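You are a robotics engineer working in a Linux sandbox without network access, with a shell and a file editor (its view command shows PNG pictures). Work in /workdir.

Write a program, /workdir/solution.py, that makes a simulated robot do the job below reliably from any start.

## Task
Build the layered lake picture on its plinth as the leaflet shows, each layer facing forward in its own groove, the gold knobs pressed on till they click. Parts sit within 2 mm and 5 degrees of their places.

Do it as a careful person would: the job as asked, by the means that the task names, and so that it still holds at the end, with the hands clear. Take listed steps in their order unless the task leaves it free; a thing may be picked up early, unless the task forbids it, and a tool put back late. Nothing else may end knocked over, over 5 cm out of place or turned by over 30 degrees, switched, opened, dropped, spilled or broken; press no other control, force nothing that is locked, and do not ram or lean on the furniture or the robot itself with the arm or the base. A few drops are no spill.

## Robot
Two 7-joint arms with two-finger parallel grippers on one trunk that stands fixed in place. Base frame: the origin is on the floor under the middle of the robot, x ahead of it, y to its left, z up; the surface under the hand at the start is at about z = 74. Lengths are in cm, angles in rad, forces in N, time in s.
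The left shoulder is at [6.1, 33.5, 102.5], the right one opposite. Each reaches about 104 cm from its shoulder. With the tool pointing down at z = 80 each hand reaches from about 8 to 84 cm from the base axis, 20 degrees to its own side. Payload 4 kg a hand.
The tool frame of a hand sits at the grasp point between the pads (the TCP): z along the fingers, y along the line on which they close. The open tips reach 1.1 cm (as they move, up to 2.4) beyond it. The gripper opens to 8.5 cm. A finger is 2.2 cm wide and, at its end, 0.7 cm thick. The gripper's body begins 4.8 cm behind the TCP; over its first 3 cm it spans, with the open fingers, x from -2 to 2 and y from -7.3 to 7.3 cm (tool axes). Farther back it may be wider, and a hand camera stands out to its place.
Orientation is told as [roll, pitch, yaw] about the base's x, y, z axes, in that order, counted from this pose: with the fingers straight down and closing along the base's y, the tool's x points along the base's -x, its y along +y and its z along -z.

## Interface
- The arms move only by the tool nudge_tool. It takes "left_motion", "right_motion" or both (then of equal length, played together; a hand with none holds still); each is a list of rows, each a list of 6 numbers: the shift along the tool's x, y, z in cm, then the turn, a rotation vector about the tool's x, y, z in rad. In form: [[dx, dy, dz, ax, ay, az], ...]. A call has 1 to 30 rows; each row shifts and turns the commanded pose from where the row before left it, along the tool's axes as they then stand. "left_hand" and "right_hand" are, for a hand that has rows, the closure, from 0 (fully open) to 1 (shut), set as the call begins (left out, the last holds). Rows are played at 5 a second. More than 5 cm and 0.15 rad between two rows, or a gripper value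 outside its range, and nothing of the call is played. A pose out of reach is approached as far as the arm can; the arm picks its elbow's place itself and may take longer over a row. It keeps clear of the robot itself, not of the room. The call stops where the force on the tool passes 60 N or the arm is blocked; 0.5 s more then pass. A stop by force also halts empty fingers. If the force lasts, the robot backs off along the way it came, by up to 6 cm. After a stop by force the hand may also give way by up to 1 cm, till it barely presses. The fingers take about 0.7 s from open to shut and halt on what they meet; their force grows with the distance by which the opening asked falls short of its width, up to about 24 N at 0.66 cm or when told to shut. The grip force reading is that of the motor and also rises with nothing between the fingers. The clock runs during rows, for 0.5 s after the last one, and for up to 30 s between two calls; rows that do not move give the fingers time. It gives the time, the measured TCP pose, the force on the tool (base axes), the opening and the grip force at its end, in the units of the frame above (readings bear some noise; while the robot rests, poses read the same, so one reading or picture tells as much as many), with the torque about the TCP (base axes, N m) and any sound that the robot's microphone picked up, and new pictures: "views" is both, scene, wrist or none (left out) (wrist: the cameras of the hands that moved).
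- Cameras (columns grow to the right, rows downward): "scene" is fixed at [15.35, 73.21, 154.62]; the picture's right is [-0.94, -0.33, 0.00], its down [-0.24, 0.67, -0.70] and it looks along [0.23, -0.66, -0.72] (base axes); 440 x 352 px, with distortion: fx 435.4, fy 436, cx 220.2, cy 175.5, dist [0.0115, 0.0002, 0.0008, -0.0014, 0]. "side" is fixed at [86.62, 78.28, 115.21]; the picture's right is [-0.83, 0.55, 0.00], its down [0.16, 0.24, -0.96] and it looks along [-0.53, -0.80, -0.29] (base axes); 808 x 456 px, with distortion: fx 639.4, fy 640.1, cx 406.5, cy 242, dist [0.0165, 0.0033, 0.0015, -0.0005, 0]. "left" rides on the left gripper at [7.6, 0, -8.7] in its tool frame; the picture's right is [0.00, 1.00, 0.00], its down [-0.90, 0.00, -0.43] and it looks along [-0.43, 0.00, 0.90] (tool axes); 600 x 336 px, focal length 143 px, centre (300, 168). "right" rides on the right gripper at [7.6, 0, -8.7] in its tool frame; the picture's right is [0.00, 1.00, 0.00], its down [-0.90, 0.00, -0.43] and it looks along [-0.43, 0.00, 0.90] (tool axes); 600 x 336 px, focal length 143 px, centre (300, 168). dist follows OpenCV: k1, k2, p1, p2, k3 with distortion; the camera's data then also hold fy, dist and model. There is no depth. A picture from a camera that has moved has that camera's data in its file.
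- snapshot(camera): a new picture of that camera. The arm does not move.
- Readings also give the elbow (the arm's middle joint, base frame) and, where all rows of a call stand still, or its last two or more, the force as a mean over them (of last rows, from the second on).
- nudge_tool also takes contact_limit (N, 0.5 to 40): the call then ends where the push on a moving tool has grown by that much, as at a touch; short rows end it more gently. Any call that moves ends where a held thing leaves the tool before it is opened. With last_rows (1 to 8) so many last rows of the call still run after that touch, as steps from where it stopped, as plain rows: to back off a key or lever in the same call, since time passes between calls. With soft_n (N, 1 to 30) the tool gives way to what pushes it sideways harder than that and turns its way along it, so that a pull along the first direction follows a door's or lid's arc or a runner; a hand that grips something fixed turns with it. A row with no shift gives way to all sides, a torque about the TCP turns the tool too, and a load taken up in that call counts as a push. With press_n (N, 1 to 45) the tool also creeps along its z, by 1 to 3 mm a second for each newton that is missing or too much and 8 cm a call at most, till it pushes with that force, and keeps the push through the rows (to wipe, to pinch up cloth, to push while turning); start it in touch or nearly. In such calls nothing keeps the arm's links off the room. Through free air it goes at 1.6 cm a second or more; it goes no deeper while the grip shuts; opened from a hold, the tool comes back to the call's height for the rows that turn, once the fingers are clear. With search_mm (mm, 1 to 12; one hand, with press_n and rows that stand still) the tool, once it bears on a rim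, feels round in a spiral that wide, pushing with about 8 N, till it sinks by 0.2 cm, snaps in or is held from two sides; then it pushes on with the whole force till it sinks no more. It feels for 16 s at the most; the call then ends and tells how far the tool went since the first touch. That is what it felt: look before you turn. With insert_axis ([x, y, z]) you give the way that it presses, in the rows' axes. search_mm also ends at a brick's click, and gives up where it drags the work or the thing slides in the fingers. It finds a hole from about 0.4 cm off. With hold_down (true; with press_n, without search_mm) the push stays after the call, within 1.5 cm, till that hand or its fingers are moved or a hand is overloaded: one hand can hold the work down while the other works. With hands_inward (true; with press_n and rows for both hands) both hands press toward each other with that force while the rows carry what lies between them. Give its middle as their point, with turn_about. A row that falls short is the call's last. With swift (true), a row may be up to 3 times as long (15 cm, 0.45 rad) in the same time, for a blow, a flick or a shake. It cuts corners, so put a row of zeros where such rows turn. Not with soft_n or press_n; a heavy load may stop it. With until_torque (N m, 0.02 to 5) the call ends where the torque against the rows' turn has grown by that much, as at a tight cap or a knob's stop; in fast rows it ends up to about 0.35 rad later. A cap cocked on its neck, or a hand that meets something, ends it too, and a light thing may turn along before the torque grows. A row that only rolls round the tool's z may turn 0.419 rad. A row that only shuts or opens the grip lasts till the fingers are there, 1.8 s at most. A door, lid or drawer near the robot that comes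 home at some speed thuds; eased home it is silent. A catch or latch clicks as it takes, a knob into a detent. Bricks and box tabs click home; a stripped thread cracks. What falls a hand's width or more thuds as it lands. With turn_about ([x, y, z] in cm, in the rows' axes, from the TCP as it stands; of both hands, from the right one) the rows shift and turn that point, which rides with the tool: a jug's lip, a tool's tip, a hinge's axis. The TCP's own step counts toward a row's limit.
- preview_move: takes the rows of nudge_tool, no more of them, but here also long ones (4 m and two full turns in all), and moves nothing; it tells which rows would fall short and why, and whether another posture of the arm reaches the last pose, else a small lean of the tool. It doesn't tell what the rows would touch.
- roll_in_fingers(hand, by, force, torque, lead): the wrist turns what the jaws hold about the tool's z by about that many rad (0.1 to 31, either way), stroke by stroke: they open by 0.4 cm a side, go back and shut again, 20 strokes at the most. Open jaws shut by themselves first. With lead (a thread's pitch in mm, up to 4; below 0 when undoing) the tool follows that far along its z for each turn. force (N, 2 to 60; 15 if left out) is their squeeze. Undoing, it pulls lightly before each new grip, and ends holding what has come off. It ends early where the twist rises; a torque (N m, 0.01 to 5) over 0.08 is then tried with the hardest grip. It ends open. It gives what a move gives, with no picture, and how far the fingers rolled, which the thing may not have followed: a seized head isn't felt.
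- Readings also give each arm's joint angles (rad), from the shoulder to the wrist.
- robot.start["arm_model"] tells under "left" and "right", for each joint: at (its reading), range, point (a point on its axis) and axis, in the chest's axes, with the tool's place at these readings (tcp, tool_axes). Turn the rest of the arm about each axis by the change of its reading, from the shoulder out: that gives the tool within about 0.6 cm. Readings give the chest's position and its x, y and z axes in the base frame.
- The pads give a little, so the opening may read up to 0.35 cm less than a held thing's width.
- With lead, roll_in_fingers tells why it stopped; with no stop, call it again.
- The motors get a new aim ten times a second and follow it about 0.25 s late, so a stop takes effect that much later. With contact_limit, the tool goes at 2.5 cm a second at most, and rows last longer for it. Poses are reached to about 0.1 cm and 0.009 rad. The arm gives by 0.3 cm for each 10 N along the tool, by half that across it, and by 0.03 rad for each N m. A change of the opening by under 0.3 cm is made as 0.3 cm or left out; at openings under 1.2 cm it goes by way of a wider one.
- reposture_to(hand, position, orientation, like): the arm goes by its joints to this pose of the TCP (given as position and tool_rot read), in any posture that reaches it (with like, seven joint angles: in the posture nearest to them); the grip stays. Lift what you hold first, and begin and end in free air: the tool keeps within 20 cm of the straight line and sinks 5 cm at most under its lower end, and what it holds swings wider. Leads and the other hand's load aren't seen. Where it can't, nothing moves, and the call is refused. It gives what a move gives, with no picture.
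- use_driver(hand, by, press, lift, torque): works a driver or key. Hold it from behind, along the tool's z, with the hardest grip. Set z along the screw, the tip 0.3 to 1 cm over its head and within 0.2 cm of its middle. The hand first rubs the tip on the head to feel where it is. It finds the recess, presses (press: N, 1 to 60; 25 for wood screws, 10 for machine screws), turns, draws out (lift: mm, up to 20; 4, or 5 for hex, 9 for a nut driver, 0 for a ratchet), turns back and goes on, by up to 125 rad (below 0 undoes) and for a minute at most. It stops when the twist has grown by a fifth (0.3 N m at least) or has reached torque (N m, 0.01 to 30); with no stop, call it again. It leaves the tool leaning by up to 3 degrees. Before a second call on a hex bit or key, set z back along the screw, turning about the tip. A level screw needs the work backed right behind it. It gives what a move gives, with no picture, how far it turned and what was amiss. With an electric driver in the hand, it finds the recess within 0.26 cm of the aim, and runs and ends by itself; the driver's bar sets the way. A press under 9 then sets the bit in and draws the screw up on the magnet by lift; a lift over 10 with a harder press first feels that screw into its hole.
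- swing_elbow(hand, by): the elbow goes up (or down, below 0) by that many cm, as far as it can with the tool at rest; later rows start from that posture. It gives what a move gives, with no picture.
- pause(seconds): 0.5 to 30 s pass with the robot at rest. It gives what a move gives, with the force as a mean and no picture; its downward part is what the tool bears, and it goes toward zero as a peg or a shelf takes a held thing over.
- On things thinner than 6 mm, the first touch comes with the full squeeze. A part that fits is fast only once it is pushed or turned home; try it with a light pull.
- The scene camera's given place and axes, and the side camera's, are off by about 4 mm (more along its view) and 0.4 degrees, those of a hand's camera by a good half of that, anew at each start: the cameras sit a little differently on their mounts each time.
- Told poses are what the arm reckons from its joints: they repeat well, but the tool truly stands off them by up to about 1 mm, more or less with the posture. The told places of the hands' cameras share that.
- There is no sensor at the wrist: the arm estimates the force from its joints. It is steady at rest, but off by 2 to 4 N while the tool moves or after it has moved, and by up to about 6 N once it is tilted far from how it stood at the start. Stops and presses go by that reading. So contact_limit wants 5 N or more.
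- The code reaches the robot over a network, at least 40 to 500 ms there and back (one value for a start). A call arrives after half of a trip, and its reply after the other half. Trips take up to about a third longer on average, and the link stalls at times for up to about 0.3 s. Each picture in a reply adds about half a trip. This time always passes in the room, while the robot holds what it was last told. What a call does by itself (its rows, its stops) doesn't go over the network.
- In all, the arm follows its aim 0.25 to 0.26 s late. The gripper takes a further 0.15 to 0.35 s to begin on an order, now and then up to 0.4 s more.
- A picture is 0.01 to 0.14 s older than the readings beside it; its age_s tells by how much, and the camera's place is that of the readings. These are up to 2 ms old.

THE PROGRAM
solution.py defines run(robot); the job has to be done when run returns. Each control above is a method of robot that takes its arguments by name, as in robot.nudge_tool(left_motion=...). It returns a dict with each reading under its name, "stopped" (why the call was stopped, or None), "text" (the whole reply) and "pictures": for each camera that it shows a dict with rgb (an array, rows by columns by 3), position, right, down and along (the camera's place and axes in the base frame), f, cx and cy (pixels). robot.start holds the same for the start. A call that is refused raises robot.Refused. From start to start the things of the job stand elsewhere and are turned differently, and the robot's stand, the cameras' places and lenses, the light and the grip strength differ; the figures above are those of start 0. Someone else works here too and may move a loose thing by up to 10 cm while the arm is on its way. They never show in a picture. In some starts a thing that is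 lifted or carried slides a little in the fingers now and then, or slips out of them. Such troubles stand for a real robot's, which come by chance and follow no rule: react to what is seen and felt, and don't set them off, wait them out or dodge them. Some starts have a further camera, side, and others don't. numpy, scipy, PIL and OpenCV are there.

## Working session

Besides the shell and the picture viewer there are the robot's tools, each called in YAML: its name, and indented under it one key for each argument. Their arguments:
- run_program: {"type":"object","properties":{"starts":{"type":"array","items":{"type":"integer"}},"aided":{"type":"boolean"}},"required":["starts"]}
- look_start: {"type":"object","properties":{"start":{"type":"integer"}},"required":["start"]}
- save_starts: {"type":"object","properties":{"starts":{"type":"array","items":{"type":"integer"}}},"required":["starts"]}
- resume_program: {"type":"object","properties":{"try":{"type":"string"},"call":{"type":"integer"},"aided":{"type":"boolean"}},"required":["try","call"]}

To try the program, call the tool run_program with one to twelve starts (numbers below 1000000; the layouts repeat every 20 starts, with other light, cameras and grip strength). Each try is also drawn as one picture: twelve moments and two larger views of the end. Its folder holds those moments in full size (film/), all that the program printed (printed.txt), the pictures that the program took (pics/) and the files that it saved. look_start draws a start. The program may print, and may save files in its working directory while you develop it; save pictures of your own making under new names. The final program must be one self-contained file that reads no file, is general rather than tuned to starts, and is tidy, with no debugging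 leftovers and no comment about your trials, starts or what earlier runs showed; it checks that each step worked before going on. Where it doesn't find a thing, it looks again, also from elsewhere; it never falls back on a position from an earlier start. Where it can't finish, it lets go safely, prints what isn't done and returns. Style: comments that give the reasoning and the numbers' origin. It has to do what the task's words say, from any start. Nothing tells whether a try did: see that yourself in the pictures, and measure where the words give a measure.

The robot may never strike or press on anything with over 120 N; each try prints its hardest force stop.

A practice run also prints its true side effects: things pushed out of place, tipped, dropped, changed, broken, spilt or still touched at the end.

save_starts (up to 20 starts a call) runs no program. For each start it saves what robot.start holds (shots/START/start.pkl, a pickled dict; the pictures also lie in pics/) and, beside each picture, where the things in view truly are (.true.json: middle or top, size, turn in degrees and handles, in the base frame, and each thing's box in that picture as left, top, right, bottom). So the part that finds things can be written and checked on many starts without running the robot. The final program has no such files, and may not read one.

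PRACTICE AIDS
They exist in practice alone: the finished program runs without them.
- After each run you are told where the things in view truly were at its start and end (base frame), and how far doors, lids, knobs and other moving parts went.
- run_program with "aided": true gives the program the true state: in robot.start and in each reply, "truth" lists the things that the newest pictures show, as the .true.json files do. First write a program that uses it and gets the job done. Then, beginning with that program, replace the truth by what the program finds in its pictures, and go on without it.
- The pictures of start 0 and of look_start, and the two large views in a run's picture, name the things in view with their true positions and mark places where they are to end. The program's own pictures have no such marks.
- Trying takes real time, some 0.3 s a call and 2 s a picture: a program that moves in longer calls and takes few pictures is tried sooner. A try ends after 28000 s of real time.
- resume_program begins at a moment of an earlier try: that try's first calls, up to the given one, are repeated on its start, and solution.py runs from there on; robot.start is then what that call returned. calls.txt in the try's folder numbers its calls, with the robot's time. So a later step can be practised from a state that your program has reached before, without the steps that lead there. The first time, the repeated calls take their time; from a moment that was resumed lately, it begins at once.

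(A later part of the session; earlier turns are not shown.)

```bash
cd /workdir && cat src/e_plan.py; cat dev/e5.py dev/rec.py dev/vis.py dev/mk.sh
```

```text
# ---------------------------------------------------------------- the table from above

TABLE = 74.0                    # its height, from the robot's description
BOARD = (14.0, 12.5, 0.8)       # half sizes and thickness of the two white boards
CELL = 0.3
GRID = np.stack(np.meshgrid(np.arange(10, 85, CELL), np.arange(-66, 54, CELL), indexing="ij"), -1)


def level(z):
    return np.concatenate([GRID, np.full(GRID.shape[:2] + (1,), float(z))], -1)


def cells(points):
    """Grid indices, not rounded."""
    return (np.asarray(points)[..., :2] - GRID[0, 0]) / CELL


def footprint(pose, half_x, half_y):
    local = (GRID - pose.p[:2]) @ pose.R[:2, :2]
    return (np.abs(local) < [half_x, half_y]).all(-1)


def near(point, radius):
    return np.linalg.norm(GRID - point[:2], axis=-1) < radius


def plan(view, image, z):
    """A picture's values as they would lie on a level plane; nan where that isn't in sight."""
    pixels = view.pixels(level(z))
    tips = view.pixels(view.tool([1.1, 0, 2.7]))[1]
    values = view.sample(pixels, np.asarray(image, np.float32))
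    values[~view.inside(pixels) | (pixels[..., 1] > tips)] = np.nan
    return values


def tint(rgb):
    """Log red over green, log blue over green, log green: light only shifts the last."""
    logs = np.log(np.asarray(rgb, np.float32) + 4)
    return np.stack([logs[..., 0] - logs[..., 1], logs[..., 2] - logs[..., 1], logs[..., 1]], -1)


def table_tint(view):
    """The table's tint: the greener of the two big pale surfaces, table and boards."""
    seen = plan(view, tint(cv2.blur(view.rgb, (3, 3))), TABLE)[GRID[..., 0] > 20]
    seen = seen[(np.abs(seen[:, :2]) < 0.3).all(1) & (seen[:, 2] > 4.2)]
    if len(seen) < 1000:
        raise Trouble("the table isn't in sight")
    return np.median(seen[seen[:, 0] < np.percentile(seen[:, 0], 15) + 0.04], 0)


class Colours:
    """What a picture's pixels are made of, judged against the table's tint."""

    def __init__(self, rgb, table):
        self.tint = tint(rgb) - table
        self.red, self.blue, self.light = np.moveaxis(self.tint, -1, 0)
        self.glare = rgb[..., 1] > 228          # only a sunlit board is this bright; it loses its tint
        self.strength = np.hypot(self.red - 0.06, self.blue + 0.02)
        self.hue = np.degrees(np.arctan2(self.blue + 0.02, self.red - 0.06))

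    def dyed(self, low, high, strength):
        return (self.hue > low) & (self.hue < high) & (self.strength > strength)

    @property
    def plain(self):                # bare table or board, in light or in shade
        return (self.strength < 0.15) & (self.light > -0.8)

    @property
    def table(self):
        return self.plain & (self.red < 0.04) & ~self.glare

    @property
    def wood(self):
        return self.dyed(-60, -25, 0.19)

    @property
    def teal(self):
        return (self.red < -0.05) & (self.light < -0.15) & (np.abs(self.blue) < 0.25)


def search(score, inner, outer, yaws=np.arange(0, 180, 3), within=None):
    """The level pose at which a shape fits a score map best, and how well (1 at most).

    inner and outer are rectangles (x, y, half x, half y). The score should be 1 in the
    inner ones and -1 in what the outer ones add to them.
    """
    score = np.nan_to_num(score).astype(np.float32)
    size = int(max(np.hypot(abs(x) + a, abs(y) + b) for x, y, a, b in outer) / CELL) + 1
    steps = np.arange(-size, size + 1) * CELL
    offsets = np.stack(np.meshgrid(steps, steps, indexing="ij"), -1)
    within = np.ones(score.shape, bool) if within is None else within
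    rows, columns = np.nonzero(within)
    crop = tuple(slice(max(0, i.min() - size), i.max() + size + 1) for i in (rows, columns))
    best = (-np.inf,)
    for yaw in np.radians(yaws):
        local = offsets @ about_z(yaw)[:2, :2]

        def cover(rectangles):
            return np.max([np.clip((r[2:] - np.abs(local - r[:2])) / CELL + 0.5, 0, 1).prod(-1)
                           for r in np.array(rectangles)], 0)

        core = cover(inner)
        rim = np.maximum(cover(outer) - core, 0)
        kernel = (core / core.sum() - rim / rim.sum()) / 2
        fit = cv2.filter2D(score[crop], -1, kernel.astype(np.float32), borderType=cv2.BORDER_CONSTANT)
        fit[~within[crop]] = -1
        at = np.unravel_index(fit.argmax(), fit.shape)
        if fit[at] > best[0]:
            best = (float(fit[at]), GRID[crop][at], yaw)
    return flat(*best[1], TABLE, best[2]), best[0]


def agreed(maps):
    """The least of several maps, each counting only where it shows something."""
    return np.fmin.reduce(maps)


def find_plinth(views, near_to=None):
    """The plinth by its wooden top; which way it faces is left open."""
    score = agreed([plan(v, v.colours.wood * 1.0 - v.colours.plain, TABLE + PLINTH[2]) for v in views])
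    pose, fit = search(score, [(0, 0, *PLINTH[:2])], [(0, 0, PLINTH[0] + 1.8, PLINTH[1] + 1.8)],
                       within=None if near_to is None else near(near_to, 14))
    return pose.raised(PLINTH[2]), fit


def find_board(views, within):
    """A white board, with its long sides' axis as x. What stands on it counts for nothing."""
    score = agreed([plan(v, v.colours.plain * 1.0 - 2 * v.colours.table, TABLE + BOARD[2]) for v in views])
    pose, fit = search(score, [(0, 0, *BOARD[:2])], [(0, 0, BOARD[0] + 1.5, BOARD[1] + 1.5)], within=within)
    return pose.raised(BOARD[2]), fit


def find_sides(views, within):
    """Sides standing in their holders: a teal top, either side of the pin, over a dark column."""
    top = TABLE + PLINTH[2] + PANEL[2]
    maps = [np.nan_to_num(plan(v, v.colours.teal, top - 0.1)) for v in views]
    maps += [plan(v, ~v.colours.plain | (v.colours.light < -0.25), top - down) for v in views for down in (4, 8)]
    score, found = 2 * agreed(maps) - 1, []
    within = within & ndimage.binary_dilation(score > 0, iterations=8)
    while within.any() and len(found) < 2:
        pose, fit = search(score, [(0, s * 1.9, PANEL[0], 1.1) for s in (-1, 1)],
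                           [(0, s * 2.5, PANEL[0] + 1.2, 1.7) for s in (-1, 1)], np.arange(0, 180, 3), within)
        if fit < 0.3:
            break
        within &= ~near(pose.p, 5)
        pose = pose.raised(PLINTH[2])
        # The grooves are on the side where the ribs' wood shows beside the teal.
        ribs = np.array([[0.8, y, PANEL[2] - 0.1] for y in np.arange(-2.8, 2.9, 0.2) if abs(y) > 1])
        ways = [pose, pose * flat(0, 0, 0, np.pi)]
        reds = [sum(v.sample(v.pixels(way(ribs)), v.colours.red).mean() for v in views) for way in ways]
        note("  side", pose.p, "%.2f" % fit, np.array(reds))
        found.append(ways[int(np.argmax(reds))])
    return found


def find_plate(views, away):
    """The top plate by its wooden frame round a plain window."""
    score = agreed([plan(v, v.colours.wood * 1.0 - v.colours.plain, TABLE + 2.0) for v in views])
    (x, y, _), (a, b) = PLATE, WINDOW
    bars = [(0, s * (y + b) / 2, x, (y - b) / 2) for s in (-1, 1)]
    bars += [(s * (x + a) / 2, 0, (x - a) / 2, y) for s in (-1, 1)]
    return search(score, bars, [(0, 0, x + 1.2, y + 1.2)], within=~away)


def find_rack(views, slots, board):
    """The rack by the top edges of the layers that still stand in these slots (-3 to 3)."""
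    top = TABLE + BOARD[2] + LAYER[2]
    score = 2 * agreed([plan(v, ~v.colours.plain, top - 0.1) for v in views]) - 1
    # The layers stand along the board's short sides, their fronts toward the robot.
    yaw = np.degrees(board.yaw + np.pi / 2) % 180 - 180
    pose, fit = search(score, [(0, RACK_PITCH * k, LAYER[0], 0.25) for k in slots],
                       [(0, RACK_PITCH * k, LAYER[0] + 1.5, 1.3) for k in slots],
                       yaw + np.arange(-6, 6.1, 1.5), near(board.p, 1.8))
    return pose.raised(BOARD[2]), fit


def layer_tint(views, pose):
    """The tint of a layer's top bar, from the views that see it from aside."""
    samples = []
    for view in views:
        eye = pose.inv(view.camera.p)
        bar = pose([[x, np.sign(eye[1]) * LAYER[1], LAYER[2] - 0.45] for x in np.arange(-6, 6.1, 0.5)])
        seen = view.shows(bar)
        if seen.sum() > 8:
            samples.append((abs(eye[1]) / eye[2], np.median(view.sample(view.pixels(bar[seen]), view.colours.tint), 0)))
    if not samples:
        raise Trouble("a layer isn't in sight")
    return max(samples, key=lambda sample: sample[0])[1]


def unlike(seen, name):
    """How far a tint is from a layer's; lightness counts less, as it depends on the shade."""
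    return np.linalg.norm((seen - LAYERS[name]) * [1, 1, 0.3])

def small_looks(b):
    h=b.right
    h.travel(h.aim.at_height(CLEAR+2),0,3.5)
    V,b.board=b.board_views(h,b.board)
    T=h.robot.truth
    for t in T:
        if t['name'] not in ('gold knob','pegged paper rose'): continue
        c=np.array(t['centre']); d=c-b.plinth.p; best=None
        for yaw in np.arange(12)*np.pi/6:
            poses=[camera_over(c[:2]+(about_z(yaw)@[a,o,0])[:2],90.5,yaw) for a,o in ((0,-8),(-6,0),(0,8))]
            gap=min(np.linalg.norm(np.maximum(np.abs((b.plinth*Pose([0,1.4,0])).inv(p(q))[:2])-[8.2,3],0)) for p in poses for q in ([0,6,0],[0,-6,0],[-5,0,0],[3,0,0]))
            e=b.effort(h,poses)
            if gap>1 and max(p.p[0] for p in poses)<b.board.p[0]+15 and e<np.inf and (best is None or e<best[0]): best=(e,poses)
        if best is None: note('no look',c); continue
        h.travel(best[1][0],CLEAR); h.look()
        for p in best[1][1:]: h.move(p); h.look()
def run(robot):
    robot=Spy(robot); b=Builder(robot)
    def attempt(f,*a):
        for k in range(2):
            try: return f(*a)
            except Trouble as why:
                note('!!',f.__name__,a,why,robot.n); print('!!',f.__name__,a,why)
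                for h in (b.left,b.right):
                    if h.safe>CLEAR or (h.closure==1 and h.width>0.1):
                        h.look(); h.move(h.aim.raised(6)); h.look(); raise
        raise Trouble('gave up')
    try:
        attempt(b.survey)
        for sign in sorted((-1,1),key=lambda s:-np.linalg.norm(b.plinth([s*7,0,0])-b.board.p)): attempt(b.set_side,sign)
        for n in LAYERS: attempt(b.set_layer,n)
        attempt(b.set_plate)
        small_looks(b)
    except Exception:
        note(traceback.format_exc()[-700:])
    finally:
        save()


# ---- development only: keep every picture with the truth beside it
import pickle, sys, os, traceback
np.set_printoptions(suppress=True, precision=2, linewidth=200)
LOG = []
TRUTH = {}
NOTES = open('notes.txt', 'w')
def note(*a):
    print(*a, file=NOTES, flush=True)
class Spy:
    def __init__(self, robot):
        self.r = robot; self.start = robot.start; self.Refused = robot.Refused; self.n = 0; self.t = 0
        self.keep(robot.start)
    def keep(self, reply):
        self.truth = reply.get('truth') or getattr(self, 'truth', None)
        if 'time_s' in reply and 'left_position' in reply: self.arm = reply
        self.t = reply.get('time_s', self.t)
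    def __getattr__(self, name):
        def call(**k):
            if name == 'swing_elbow': note('   before swing', np.array(self.arm[k['hand'] + '_joint angles']))
            reply = getattr(self.r, name)(**k); self.n += 1; self.keep(reply); self.last = reply
            if name != 'snapshot' and name != 'preview_move':
                s = 'left' if 'left_motion' in k or k.get('hand') == 'left' else 'right'
                opts = {a: b for a, b in k.items() if not a.endswith('_motion') and a not in ('position', 'like', 'orientation')}
                if name != 'nudge_tool' or reply['stopped'] or 'reach' in reply['text'] or 'heard' in reply['text'] or 'sound' in reply['text']:
                    extra = [l for l in reply['text'].split('\n') if not l.startswith(('left_', 'right_', 'chest', 'time_s'))]
                    note('   #%d t%.0f' % (self.n, self.t), name[:5], s[0], opts, np.array(reply[s + '_position']), 'F', np.array(reply[s + '_force']), 'w', reply[s + '_gripper_width'], ' | '.join(e.split('; the commanded')[0] for e in extra if 'joints allow' not in e)[:230], np.array(reply[s + '_joint angles']) if name != 'nudge_tool' else '')
            return reply
        return call
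_look = Hand.look
def look(self, *a, **k):
    aim = self.aim
    v = _look(self, *a, **k); r = self.robot.last
    f = sys._getframe(1); tag = f.f_code.co_name + '<' + f.f_back.f_code.co_name
    LOG.append(dict(tag=tag, n=self.robot.n, side=self.side, pic=r['pictures'][self.side], ap=aim.p, aR=aim.R, w=self.width, q=self.q,
                    fp=self.fix.p, fR=self.fix.R, truth=r.get('truth'), t=self.robot.t))
    v.index = len(LOG) - 1
    if 0.1 < self.width and self.closure == 1 and r.get('truth'):
        t = min((t for t in r['truth'] if 'board' not in t['name'] and 'plinth' not in t['name']), default=None,
                key=lambda t: np.linalg.norm(np.array(t['centre']) - v.tool([0, 0, {12.9: 4.4, 1.4: 4.1}.get(t['size'][0], 1.8)])))
        if t: note('  ~true in hand', v.index, t['name'], v.tool.inv(t['centre']), 'tilt', t['tilt'])
    return v
Hand.look = look
def save():
    pickle.dump(LOG, open('log.pkl', 'wb'))
exec(open('/workdir/dev/lib.py').read())
def note(*a): pass
import pickle,glob,json,sys
np.set_printoptions(suppress=True,precision=2,linewidth=220)
def truth(e,name): return [t for t in e['truth'] if t['name']==name]
def crop(v,c,hw,hh,s=6,gain=1.0,pts=(),gamma=1.0):
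    x0,y0=int(c[0]-hw),int(c[1]-hh)
    M=np.array([[1/s,0,x0-.5+.5/s],[0,1/s,y0-.5+.5/s]])
    im=cv2.warpAffine(np.ascontiguousarray(v.rgb[:,:,::-1]),M,(2*hw*s,2*hh*s),flags=cv2.INTER_CUBIC|cv2.WARP_INVERSE_MAP)
    im=(np.clip(im*gain/255,0,1)**gamma*255).astype(np.uint8)
    for P,col in pts:
        for u in np.reshape(P,(-1,2)): cv2.circle(im,(int((u[0]-x0+.5)*s),int((u[1]-y0+.5)*s)),1,col,-1)
    return im
def grid(ims,cols,f='v/a.png'):
    H=max(i.shape[0] for i in ims);W=max(i.shape[1] for i in ims)
    ims=[cv2.copyMakeBorder(i,0,H-i.shape[0],0,W-i.shape[1],0) for i in ims]
    while len(ims)%cols: ims.append(np.zeros_like(ims[0]))
    cv2.imwrite('/workdir/'+f,np.vstack([np.hstack(ims[r:r+cols]) for r in range(0,len(ims),cols)]))
def label(im,t):
    cv2.putText(im,str(t),(3,13),0,0.45,(0,255,255),1); return im
def foundpts(F,i,v,part,cam=None):
    P,n,t=F.found[i]; at=v.pixels(part(P),cam); return [(at,(0,255,0)),(at+n*(t-(at*n).sum(1))[:,None],(0,0,255))]
def load(path):
    L=pickle.load(open(path+'/log.pkl','rb')); tables={}
    for i,e in enumerate(L):
        v=View(e['pic'],Pose(e['fp'],e['fR']),e['w'])
        if e['side'] not in tables: tables[e['side']]=table_tint(v)
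        v.colours=Colours(v.rgb,tables[e['side']]); v.index=i; e['v']=v
    return L
cd /workdir; cat src/[a-y]_*.py > dev/lib.py
```

```bash
cd /workdir && sed -n 1,330p src/m_builder.py
```

```text
# ---------------------------------------------------------------- the job

TOP = TABLE + PLINTH[2] + PANEL[2]      # of the sides' panels, once they stand in the plinth
CLEAR = TOP + 6.5                       # TCP height at which empty fingers pass over pins and knobs
SIDE_GRIPS = [(np.pi / 2, 1.4), (-np.pi / 2, 1.4), (0, 6.0), (np.pi, 6.0)]      # the tool's yaw, the width


def camera_over(point, z, yaw):
    """The tool pose, fingers down, that puts the camera at height z over the point."""
    pose = hand_down([0, 0, 0], yaw)
    return pose.shifted([point[0], point[1], z] - pose.R @ MOUNT.p)


def refine(views, pose, edges, spread, reaches=(6, 3, 1.5), boxes=()):
    """Fit a thing's pose to the pictures; spread is its expected error along and about its axes."""
    fit = Fit(views, lambda x: [(v.camera, pose.moved(x)) for v in views], edges, np.zeros(6),
              np.maximum(spread, 1e-4), reaches, boxes)
    return pose.moved(fit.x), fit


class Builder:
    def __init__(self, robot):
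        self.right, self.left = Hand(robot, "right"), Hand(robot, "left")
        self.parked, self.calibrated = set(), set()
        self.plinth = self.board = self.rack_board = self.plate = None
        self.built = []                 # (pose, low, high) of what stands on the plinth, in its frame
        self.marks = []                 # (pose, edges) of those things that help to measure it
        self.trim = {}                  # the shift that let the last layer in, for each way of holding it
        self.rack = {}                  # each layer's slot in the rack
        self.rack_pose = None

    # ---- hands

    def park(self, hand):
        """Out to its own side, clear of the other arm and of the work."""
        if hand not in self.parked:
            shoulder = hand.chain.points[1]
            place = [shoulder[0] + 36, shoulder[1] + np.copysign(18, shoulder[1]), TOP + 19]
            hand.travel(self.easiest(hand, [hand_down(place, k * np.pi / 4) for k in range(8)]), CLEAR + 4)
            self.parked.add(hand)

    def use(self, hand):
        self.park(self.left if hand is self.right else self.right)
        self.parked.discard(hand)
        if hand not in self.calibrated and self.plinth:
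            self.calibrate(hand)
        return hand

    @staticmethod
    def effort(hand, poses):
        """How far the last joint has to turn, and the tool to lean, to pass these poses; inf if out of reach."""
        postures = [hand.chain.posture(pose, margin=0.25) for pose in poses]
        if any(q is None for q in postures):
            return np.inf
        rolls = np.array([hand.q[6] + hand.q[2]] + [q[6] for q in postures])
        awkward = 4 * np.maximum(np.abs(rolls[1:]) - 2.2, 0).sum() + 30 * any(q[2] for q in postures)
        return np.abs(np.diff(rolls)).sum() + awkward + 100 * max(1 + pose.R[2, 2] for pose in poses)

    def easiest(self, hand, options, poses=lambda option: [option], extra=0.0):
        efforts = np.array([self.effort(hand, poses(option)) for option in options]) + extra
        if not options or efforts.min() == np.inf:
            raise Trouble("out of the %s hand's reach" % hand.side)
        return options[int(efforts.argmin())]

    def look_down(self, hand, point, z, yaws=np.arange(8) * np.pi / 4):
        """A picture from over the point; from lower down if the arm can't hold the camera so high."""
        poses = [camera_over(point, z, yaw) for yaw in yaws]
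        poses = [pose.at_height(min(pose.p[2], hand.chain.ceiling(pose) - 1)) for pose in poses]
        lowest = min(z + MOUNT.p[2], max(pose.p[2] for pose in poses)) - 3
        hand.travel(self.easiest(hand, [pose for pose in poses if pose.p[2] > max(lowest, CLEAR - 2)]), hand.safe)
        return hand.look()

    # ---- the plinth

    def boxes(self):
        return [Box(self.plinth * pose, low, high) for pose, low, high in self.built]

    def edges(self, view, pose):
        return plinth_edges(view, pose) + [e.placed(place) for place, more in self.marks for e in more(view, pose * place)]

    def track_plinth(self, view, held=()):
        """Measure the plinth where it was last seen. False if it isn't there any more."""
        pose, fit = refine([view], self.plinth, self.edges, [0.5, 0.5, 0.05, 0, 0, 0.05],
                           boxes=self.boxes() + list(held))
        note("  plinth", view.index, fit.x[:3], "%.2f" % np.degrees(fit.x[5]), fit.error[:2], fit.count, fit.sought)
        if fit.share < 0.55 or fit.error[:2].max() > 0.1:
            return False
        self.plinth = pose.at_height(TABLE + PLINTH[2])
        return True

    def seek_plinth(self, hand):
        """Look for the plinth from high up, then measure it from nearer."""
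        for shift in ([0, 0], [-6, -8], [-6, 8]):
            view = self.look_down(hand, self.plinth.p[:2] + shift, TOP + 27)
            pose, fit = find_plinth([view], self.plinth.p)
            last = self.plinth
            self.plinth = pose * flat(0, 0, 0, np.pi * (abs(wrap(pose.yaw - last.yaw)) > np.pi / 2))
            note("  sought plinth", pose.p, fit)
            if fit > 0.25 and self.track_plinth(view):
                return
            self.plinth = last
        raise Trouble("the plinth isn't to be seen")

    def face_plinth(self, view):
        """Settle which way the plinth faces: its dark slots lie toward the back."""
        spots = np.array([[s * SLOT[0], y, -0.2] for s in (-1, 1) for y in np.arange(1.4, 3.1, 0.2)])
        ways = [self.plinth, self.plinth * flat(0, 0, 0, np.pi)]
        self.plinth = min(ways, key=lambda way: view.sample(view.pixels(way(spots)), view.colours.light).mean())

    def calibrate(self, hand):
        """Find how the camera sits on its mount, from three turns of the hand over the plinth."""
        for _ in range(3):
            away = self.plinth.p - hand.chain.points[0]
            yaws = np.arctan2(away[1], away[0]) - np.radians([70, 180, 290])
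            views = []
            for yaw in yaws[::-1 if (hand.q[6] + hand.q[2]) < 0 else 1]:
                hand.travel(camera_over(self.plinth.p, TOP + 15.5, yaw), CLEAR)
                views.append(hand.look())
                if len(views) == 1 and not self.built:
                    self.plinth, _ = find_plinth(views, self.plinth.p)
                    self.face_plinth(views[0])
            guess = self.plinth
            # The mount is said to be off by about 3 mm and 0.3 degrees.
            fit = Fit(views, lambda x: [(v.told.moved(x[:6]), guess.moved(np.r_[x[6:9], 0, 0, x[9]])) for v in views],
                      self.edges, np.zeros(10), [0.3] * 3 + [0.005] * 3 + [1, 1, 0.02, 0.1], (7, 4, 2, 1.5), self.boxes())
            note("cal", hand.side, MOUNT.R @ fit.x[:3], np.degrees(fit.x[3:6]), fit.x[6:9], fit.count, fit.sought)
            if fit.share > 0.75:
                hand.fix = Pose().moved(fit.x[:6])
                self.plinth = guess.moved(np.r_[fit.x[6:9], 0, 0, fit.x[9]])
                self.plinth.p[2] = TABLE + PLINTH[2]
                self.calibrated.add(hand)
                return
            self.seek_plinth(hand)
        raise Trouble("the %s camera could not be calibrated" % hand.side)

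    def survey(self):
        """Find the plinth and the two boards from high over the middle of the table."""
        hand = self.use(self.right)
        for place in ([40, -4], [48, -14], [32, 4]):
            view = self.look_down(hand, place, TOP + 35, [0, -np.pi])
            plinth, plinth_fit = find_plinth([view])
            plate, plate_fit = find_plate([view], footprint(plinth, 10, 6.4))
            board, board_fit = find_board([view], near(plate.p, 14))
            rack, rack_fit = find_board([view], ~near(board.p, 25))
            note("survey", plinth.p, plinth_fit, plate.p, plate_fit, board.p, board_fit, rack.p, rack_fit)
            if min(plinth_fit, plate_fit) > 0.45 and min(board_fit, rack_fit) > 0.3:
                self.plinth, self.board, self.rack_board = plinth, board, rack
                return
        raise Trouble("the plinth and the two boards aren't all to be seen")

    def hover(self, hand, pose_for, held_box):
        """Carry a part to pose_for(plinth), and look from there; follow the plinth if it has moved."""
        for _ in range(3):
            hand.travel(pose_for(self.plinth), hand.safe)
            view = hand.look()
            if self.track_plinth(view, held_box(view)):
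                return view
            self.seek_plinth(hand)
        raise Trouble("the plinth can't be measured")

    # ---- the sides

    def board_views(self, hand, board):
        """Two pictures from over a board, and the board in them."""
        for _ in range(2):
            views = [self.look_down(hand, board.p[:2] + [6 * s, 3 * s], TOP + 27, [-np.pi / 2, np.pi / 2]) for s in (-1, 1)]
            found, fit = find_board(views, near(board.p, 14))
            note("  board", found.p, np.degrees(found.yaw), fit)
            if fit < 0.3:
                raise Trouble("a board isn't to be seen")
            moved, board = np.linalg.norm(found.p - board.p), found
            if moved < 3:
                break
        return views, board

    def take_side(self, hand, slot):
        views, self.board = self.board_views(hand, self.board)
        sides = find_sides(views, footprint(self.board, *BOARD[:2]))
        if not sides:
            raise Trouble("no side stands on the board")
        side = min(sides, key=lambda side: np.linalg.norm(side.p - self.plinth.p))
        # The pads take the panel's back and the ribs, or, where the wrist can't turn so, its narrow ends.
        grips = [hand_down([RIB / 2, 0, PANEL[2] - 3.0 + finger_reach(width)], yaw) for yaw, width in SIDE_GRIPS]
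        grip = self.easiest(hand, grips, lambda grip: [side * grip, self.plinth * slot * grip], np.array([0, 0, 15, 15]))
        width = SIDE_GRIPS[grips.index(grip)][1]
        end_on = self.easiest(hand, grips[:2], lambda look: [side * look, side * grip])
        for _ in range(3):
            hand.travel((side * end_on).raised(6), CLEAR, min(width + 2, 7.4))
            view = hand.look()
            side, fit = refine([view], side, side_edges, [0.4, 0.4, 0.05, 0.003, 0.003, 0.08])
            note("side seen", view.index, fit.x[:3], np.degrees(fit.x[3:]), fit.count, fit.sought)
            if fit.share < 0.5:
                break
            if fit.share > 0.75:
                return self.take(hand, side, grip, width)
        raise Trouble("the side isn't where it was")

    def take(self, hand, part, grip, width):
        """Come down on a part and grip it. Returns its pose in the tool's frame, and a picture."""
        goal, opening = part * grip, hand.width
        hand.travel(goal.raised(np.clip(hand.aim.p[2] - goal.p[2], 3.5, 6)), hand.aim.p[2])
        if hand.lower(goal.p[2], 0.5, 8):
            hand.move(hand.aim.raised(4))
            raise Trouble("the fingers met something on the way down")
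        if abs(hand.grip(0) - width) > 0.08 + 0.08 * width:
            got = hand.width
            hand.grip(opening)
            hand.move(hand.aim.raised(4))
            raise Trouble("the fingers closed to %.2f cm, not %.2f" % (got, width))
        # The pads turn and centre the part; only its place along them stays as it was seen.
        view = hand.look()
        held = view.tool.inv * part
        return Pose(np.array([1, 0, 1]) * held.p + [0, grip.inv.p[1], 0], grip.inv.R), view

    def held_pose(self, view, held, edges, spread):
        pose, fit = refine([view], view.tool * held, edges, spread, (7, 4, 2, 1.5))
        note("  held", view.index, fit.x[:3], np.degrees(fit.x[3:]), fit.count, fit.sought)
        return view.tool.inv * pose if fit.share > 0.5 else held

    def set_side(self, sign):
        hand = self.use(self.right)
        slot = flat(sign * SLOT[0], SLOT[1], 0, np.pi * (sign > 0))
        held, _ = self.take_side(hand, slot)
        width = hand.width
        # In the pads a side can slide down, and swing about the line on which they close.
        closing = np.abs(held.R[1])
        loose = np.r_[[0.15, 0.15, 0.8] * (1 - 0.5 * closing), 0.005 + 0.02 * closing]
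        hand.safe = CLEAR + 8.5
        hand.move((hand.aim.raised(2.4), 0.8))
        view = self.hover(hand, lambda plinth: (plinth * slot * held.inv).raised(TENON + 2.5),
                          lambda view: [Box(view.tool * held, *SIDE_BOX)])
        held = self.held_pose(view, held, side_edges, loose)
        home = self.plinth * slot * held.inv
        hand.move(home.raised(TENON + 0.6))
        hand.lower(home.p[2] - 0.3, 0.3)
        if hand.pose.p[2] > home.p[2] + 0.7:
            hand.press(12, 2, search_mm=3)
        hand.press(12)
        view = hand.look()
        height = (view.tool * self.held_pose(view, held, side_edges, loose)).p[2] - self.plinth.p[2]
        note("  side depth", hand.pose.p - home.p, height)
        if height > TENON / 2:
            raise Trouble("the side's tenon didn't go home")
        hand.grip(min(width + 2, 7.4))
        hand.safe = CLEAR
        hand.move(hand.aim.raised(6))
        self.built.append((slot, *SIDE_BOX))
        self.marks.append((slot, top_edges))
        self.track_plinth(hand.look())

    # ---- the layers

    def read_rack(self, hand, names):
        """Find the rack, and by their colours which of these layers stands in which slot."""
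        views, self.rack_board = self.board_views(hand, self.rack_board)
        slots = [self.rack[name] for name in names] if self.rack else list(range(-3, 4))
        self.rack_pose, fit = find_rack(views, slots, self.rack_board)
        tints = [layer_tint(views, self.rack_pose * Pose([0, RACK_PITCH * k, 0])) for k in slots]
        costs = np.array([[unlike(seen, name) for seen in tints] for name in names])
        _, chosen = linear_sum_assignment(costs)
        note("rack", self.rack_pose.p, np.degrees(self.rack_pose.yaw), fit, chosen, costs[np.arange(len(names)), chosen])
        if fit < 0.3:
            raise Trouble("the layers aren't to be seen in their rack")
        self.rack = {name: slots[k] for name, k in zip(names, chosen)}

    def take_layer(self, hand, name, groove):
        names = list(LAYERS)
        if self.rack_pose is None:
            self.read_rack(hand, names[names.index(name):])
        stand = Pose([0, RACK_PITCH * self.rack[name], 0])
        layer = self.rack_pose * stand
        # The top bar sits deep in the pads. A lean serves where the rack is too near for the elbow.
        grips = [hand_down([0, 0, LAYER[2] - depth], yaw, lean) * Pose([0, 0, -finger_reach(0)])
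                 for yaw in (0, np.pi) for lean, depth in ((0, 2.8), (0.45, 2.1))]
        grip = self.easiest(hand, grips, lambda grip: [layer * grip, self.plinth * groove * grip])
        for _ in range(3):
            over = camera_over(layer.p, layer.p[2] + LAYER[2] + 15.5, (layer * grip).yaw - np.pi)
            hand.travel(over * Pose([0.3, 0, 0]), hand.aim.p[2] if _ else CLEAR, 1.7)
            view = hand.look()
            layer, fit = refine([view], layer, layer_edges, [0.6, 0.4, 0.3, 0.003, 0.002, 0.04], (7, 7, 3, 1.5))
            layer = flat(*layer.p[:2], TABLE + BOARD[2], layer.yaw)
            note(name, view.index, fit.x[:3], np.degrees(fit.x[3:]), fit.error[:2], fit.count, fit.sought)
            if fit.share < 0.5:
                break
            if fit.share > 0.8 and fit.error[0] < 0.06:
                self.rack_pose = layer * stand.inv
                return self.take(hand, layer, grip, 2 * LAYER[1])
        self.rack_pose = None
        raise Trouble("the %s layer isn't where it was" % name)

    @staticmethod
    def corner_shift(view, held):
        """How far along its length the held layer's lower corner is seen from its place; None if unclear."""
        _, fit = refine([view], view.tool * held, layer_corner, [1, 0, 0, 0, 0, 0], (8, 3))
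        return fit.x[0] if fit.share > 0.5 else None

    def set_layer(self, name):
        hand = self.use(self.left)
        groove = Pose([0, SLOT[1] + GROOVE_PITCH * (3 - list(LAYERS).index(name)), 0])
        held, view = self.take_layer(hand, name, groove)
        before = self.corner_shift(view, held)
        hand.safe = CLEAR + 8.5
        hand.move((hand.aim.raised(1.6), 0.8))
        # From behind the plinth, the lower corner shows against the table and the frame is in sight.
        view = self.hover(hand, lambda plinth: plinth * Pose([0, 7.5, PANEL[2] + 3.5]) * held.inv,
                          lambda view: [Box(view.tool * held, *LAYER_BOX)])
        after = self.corner_shift(view, held)
        note("  corner", before, after)
        if before is not None and after is not None and abs(after - before) > 0.15:
            held = held * Pose([after - before, 0, 0])
        self.slide_in(hand, self.plinth * groove, held, name)
        hand.safe = CLEAR
        self.built.append((groove, *LAYER_BOX))
        hand.move(hand.aim.raised(4))
        self.track_plinth(hand.look())

    def slide_in(self, hand, seat, held, name):
        """Lower a layer into its grooves; where it lands on a side, try a little further along or across."""
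        way = held.R[0, 0] > 0
        # The fingers are thicker than the gap to the last layer, so they stop just over its top.
        tips = (seat * held.inv)([[-1.1, 0, finger_reach(0)], [1.1, 0, finger_reach(0)]])[:, 2].min()
        hand.move((seat * held.inv).raised(PANEL[2] + 3.5))
        for shift in [(0, 0), (0.13, 0), (-0.13, 0), (0.26, 0), (-0.26, 0), (0, 0.2), (0, -0.2),
                      (0.15, 0.2), (-0.15, -0.2), (0.15, -0.2), (-0.15, 0.2), (0.4, 0), (-0.4, 0)]:
            shift = self.trim.get(way, 0) + np.r_[shift, 0]
            home = seat * Pose(shift) * held.inv
            hand.move(home.at_height(hand.aim.p[2]))
            if not hand.lower(home.p[2] + PANEL[2] - 0.6, 0.3, 5) and not hand.lower(home.p[2] + TOP + 0.1 - tips, 0.5, 8):
```

```bash
cd /workdir && sed -n '331,$p' src/m_builder.py
```

```text
                self.trim[way] = shift / 2
                break
            note("  blocked", shift, hand.pose.p - home.p, hand.reply[hand.side + "_moment"])
            hand.move(hand.aim.at_height(max(hand.pose.p[2], home.p[2] + PANEL[2]) + 0.5))
        else:
            raise Trouble("the %s layer doesn't slide in" % name)
        hand.play([hand.aim] * 2, 1.3)
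        # If the shutting fingers meet nothing, the layer has run down to its seat; else they push it there.
        if hand.grip(0) > 0.12:
            over = hand.aim
            hand.grip(1.3)
            hand.move(over.raised(4))
            hand.grip(0)
            if hand.lower(over.p[2] - 0.2, 0.4, 12) and hand.pose.p[2] > over.p[2]:
                raise Trouble("the %s layer sticks in its grooves" % name)

    # ---- the top plate

    def set_plate(self):
        hand = self.use(self.right)
        seat = Pose([0, SLOT[1], PANEL[2] + PLATE[2]])
        view = self.look_down(hand, self.board.p, TOP + 24)
        plate, fit = find_plate([view], footprint(self.plinth, 10, 6.4))
        if fit < 0.45:
            raise Trouble("the top plate isn't to be seen")
        plate = plate.at_height(TABLE + 2.3)
        # The pads take the long edges, and end 0.6 cm under the plate. It fits either way round.
        grips = [hand_down([0, 0, finger_reach(2 * PLATE[1]) - PLATE[2] - 0.6], yaw) for yaw in (0, np.pi)]
        ways = [(grip, seat * flat(0, 0, 0, yaw)) for grip in grips for yaw in (0, np.pi)]
        grip, seat = self.easiest(hand, ways, lambda way: [plate * way[0], self.plinth * way[1] * way[0]])
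        hand.travel(plate * grip * Pose([-MOUNT.p[0] + 1, 0, -10]), CLEAR, 6.9)
        view = hand.look()
        plate, fit = refine([view], plate, plate_edges, [0.5, 0.5, 0.3, 0, 0, 0.05])
        note("plate", view.index, plate.p, fit.x[:3], np.degrees(fit.x[3:]), fit.count, fit.sought)
        if fit.share < 0.6:
            raise Trouble("the top plate isn't where it was")
        held, _ = self.take(hand, plate, grip, 2 * PLATE[1])
        hand.safe = CLEAR + 1
        hand.move((hand.aim.raised(1.6), 0.8))
        # The plate would hide the frame, so the camera looks from in front of its middle.
        aside = Pose([-(seat * held.inv)(MOUNT.p)[0], -8, PIN + 4])
        view = self.hover(hand, lambda plinth: plinth * aside * seat * held.inv,
                          lambda view: [Box(view.tool * held, *PLATE_BOX)])
        held = self.held_pose(view, held, held_plate_edges, [0.2, 0.1, 0.5, 0.01, 0.04, 0.01])
        home = self.plinth * seat * held.inv
        hand.move(home.raised(PIN + 4), home.raised(PIN + 0.5))
        hand.look()
        hand.lower(home.p[2] - 0.3, 0.3)
        note("  plate depth", hand.pose.p - home.p)
        if hand.pose.p[2] > home.p[2] + 0.5:
            hand.look()
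            hand.press(12, 2, search_mm=3)
        hand.press(10)
        note("  plate depth", hand.pose.p - home.p)
        hand.look()
        if hand.pose.p[2] > home.p[2] + 0.4:
            raise Trouble("the top plate didn't go down over the pins")
        hand.grip(6.9)
        hand.safe = CLEAR
        hand.move(hand.aim.raised(6))
        self.built.append((seat, *PLATE_BOX))
        self.marks = [(seat, fitted_plate_edges)]
        self.track_plinth(hand.look())
```

```bash
cd /workdir && cat dev/t30.py; cat dev/lay.py; python3 dev/lay.py 2>&1 | head -150; ls runs
```

```text
exec(open('dev/vis.py').read())
ims=[]; D=[]
for s in (33,24,37,46,55,58):
    L=load(f'runs/012_start{s}'); ids=[i for i,e in enumerate(L) if e['tag'].startswith('small_looks')]
    for k in range(0,len(ids),3):
        E=[L[i] for i in ids[k:k+3]]; mid=(E[0]['v'].camera.p+E[2]['v'].camera.p)/2
        t=min((t for e in E for t in e['truth'] if t['name'] in ('gold knob','pegged paper rose')),key=lambda t:np.linalg.norm(t['centre'][:2]-mid[:2]))
        D.append((s,ids[k:k+3],t)); print(s,ids[k],t['name'][:4],t['centre'],t['size'],t['yaw'],t['tilt'],t['foot_top_z'])
        for e in E: ims.append(label(crop(e['v'],e['v'].pixels(t['centre']),19,19,4,1.2),len(D)-1))
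pickle.dump(D,open('dev/small.pkl','wb'))
grid(ims,12)
import pickle,json,glob,numpy as np
def layout(s):
    T={}
    for f in glob.glob(f'/workdir/shots/{s}/pics/*.true.json'):
        d=json.load(open(f)); d=d if isinstance(d,list) else d['things']
        for t in d: T[(t['name'],tuple(t['centre']))]=t
    return list(T.values())
if __name__=='__main__':
  for s in range(20):
    T=layout(s); g=lambda n:[t for t in T if t['name']==n]
    f=lambda t:'(%.0f,%.0f,%.1f y%d t%d)'%(*t['centre'],t['yaw'],t['tilt'])
    print(s,'P',*map(f,g('picture plinth')),'pl',*map(f,g('open top plate')),'K',*map(f,g('gold knob')),'R',*map(f,g('pegged paper rose')),'L',*map(f,g('lake picture leaflet')))
  print({t['name']:t['size'] for s in range(20) for t in layout(s)})
0 P (32,4,75.2 y86 t0) pl (39,-31,75.9 y0 t0) K (39,-25,75.8 y-116 t0) (32,-25,75.8 y178 t0) R (28,-26,76.1 y-43 t0) (32,-9,75.3 y166 t0) L
1 P (56,2,75.2 y80 t0) pl (54,-31,75.9 y0 t0) K (53,-11,75.8 y-52 t0) (41,-20,75.8 y16 t0) R (46,-16,76.1 y-56 t0) (40,-29,76.1 y-170 t0) L
2 P (39,3,75.2 y52 t0) pl (44,-31,75.9 y0 t0) K (27,-26,74.9 y-102 t90) (36,-10,74.9 y178 t90) R (32,-31,76.1 y161 t0) (40,-17,76.4 y44 t5) L
3 P (38,2,75.2 y67 t0) pl (44,-31,75.9 y0 t0) K (31,-29,75.8 y-105 t0) (41,-18,75.8 y70 t0) R (47,-11,76.1 y76 t0) (41,-11,76.1 y-106 t0) L
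4 P (43,-3,75.2 y119 t0) pl (39,-37,75.9 y-1 t0) K (26,-31,75.8 y90 t0) (29,-11,75.0 y160 t0) R (30,-20,76.4 y-35 t2) (40,-23,76.1 y178 t0) L (68,-11,87.3 y-82 t0)
5 P (32,1,75.2 y104 t0) pl (39,-31,75.9 y0 t0) K (40,-20,75.8 y-81 t0) (49,-6,75.0 y83 t0) R (27,-31,76.1 y117 t0) (31,-19,76.1 y-130 t0) L (69,-0,87.3 y-97 t0)
6 P (56,3,75.2 y14 t0) pl (52,-31,75.9 y-1 t0) K (57,-10,74.9 y174 t90) (44,-10,74.9 y-2 t90) R (50,-10,74.8 y55 t62) (39,-26,76.1 y37 t0) L
7 P (43,-13,75.2 y57 t0) pl (45,-46,75.9 y1 t0) K (33,-45,75.8 y143 t0) (46,-27,75.8 y178 t0) R (35,-36,76.1 y-10 t0) (59,-22,75.3 y18 t0) L
8 P (52,-2,75.2 y-83 t0) pl (49,-36,75.9 y0 t0) K (38,-10,75.0 y126 t0) (36,-36,75.8 y106 t0) R (48,-26,76.1 y95 t0) (34,-22,75.3 y-17 t0) L
9 P (36,-9,75.2 y95 t0) pl (44,-41,75.9 y0 t0) K (38,-22,75.8 y27 t0) (44,-30,75.8 y97 t0) R (30,-36,75.3 y45 t0) (31,-24,76.1 y-117 t0) L
10 P (36,-6,75.2 y179 t0) pl (39,-36,75.9 y0 t0) K (27,-31,75.8 y-34 t0) (40,-16,75.8 y152 t0) R (37,-18,75.6 y-39 t62) (30,-23,76.1 y-134 t0) L (70,-5,87.3 y-95 t0)
11 P (37,-11,75.2 y6 t0) pl (39,-47,75.9 y-2 t0) K (40,-24,75.0 y-47 t0) (26,-32,75.8 y148 t0) R (33,-40,76.1 y63 t0) (27,-44,76.1 y-1 t0) L
12 P (46,1,75.2 y180 t0) pl (44,-31,75.9 y0 t0) K (34,-21,75.8 y-101 t0) (48,-9,75.0 y-104 t0) R (29,-22,75.3 y-107 t0) (32,-28,76.1 y135 t0) L
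13 P (44,9,75.2 y-26 t0) pl (40,-26,75.9 y4 t0) K (32,-16,75.8 y115 t0) (23,-6,74.9 y84 t87) R (25,-18,74.8 y-106 t61) (41,-19,76.1 y-12 t0) L
14 P (50,2,75.2 y177 t0) pl (54,-31,75.9 y0 t0) K (42,-10,75.0 y-159 t0) (55,-21,75.8 y40 t0) R (53,-10,75.3 y143 t0) (41,-27,76.1 y56 t0) L
15 P (39,10,75.2 y9 t0) pl (39,-26,75.9 y0 t0) K (23,-10,74.9 y88 t90) (28,-8,75.8 y-158 t0) R (39,-5,74.8 y-22 t62) (47,-1,75.3 y-145 t0) L (68,0,87.3 y-85 t0)
16 P (43,-8,75.2 y-90 t0) pl (42,-41,75.9 y2 t0) K (30,-37,75.8 y-86 t0) (47,-19,74.9 y-6 t90) R (33,-15,75.3 y94 t0) (42,-34,76.1 y115 t0) L
17 P (43,6,75.2 y-75 t0) pl (37,-27,75.9 y-2 t0) K (27,-21,75.8 y178 t0) (25,-10,75.8 y-20 t0) R (31,-1,75.3 y29 t0) (41,-8,76.1 y-83 t0) L
18 P (49,-1,75.2 y13 t0) pl (49,-36,75.9 y0 t0) K (34,-27,75.0 y-112 t0) (48,-28,75.8 y93 t0) R (47,-12,75.3 y-15 t180) (36,-35,76.1 y10 t0) L
19 P (37,-7,75.2 y3 t0) pl (44,-41,75.9 y0 t0) K (32,-39,75.8 y88 t0) (38,-35,75.8 y-36 t0) R (52,-17,75.3 y-73 t0) (30,-18,75.3 y-117 t0) L
{'picture plinth': [18.0, 10.8, 2.4], 'grooved frame side': [1.4, 6.0, 13.0], 'window mount': [12.9, 0.3, 9.6], 'reeds layer': [12.9, 0.3, 9.6], 'boat layer': [12.9, 0.3, 9.6], 'lake layer': [12.9, 0.3, 9.6], 'pines layer': [12.9, 0.3, 9.6], 'mountain layer': [12.9, 0.3, 9.6], 'sky layer': [12.9, 0.3, 9.6], 'open top plate': [16.4, 5.6, 0.7], 'pegged paper rose': [2.4, 2.4, 2.6], 'gold knob': [1.9, 1.9, 2.0], 'picture layer board': [25.0, 28.0, 2.0], 'picture frame board': [25.0, 28.0, 2.4], 'lake picture leaflet': [42.0, 19.3, 26.5]}
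002_start0
003_start0
004_start0
005_start0
006_start13
006_start18
006_start2
006_start6
007_start0
007_start13
007_start6
008_start0
008_start13
008_start6
009_start10
009_start13
009_start15
009_start18
009_start2
009_start6
010_start10
010_start13
010_start15
010_start18
010_start2
010_start6
011_start22
011_start24
011_start26
011_start30
011_start33
011_start35
011_start37
011_start38
012_start22
012_start24
012_start33
012_start37
012_start46
012_start55
012_start58
```

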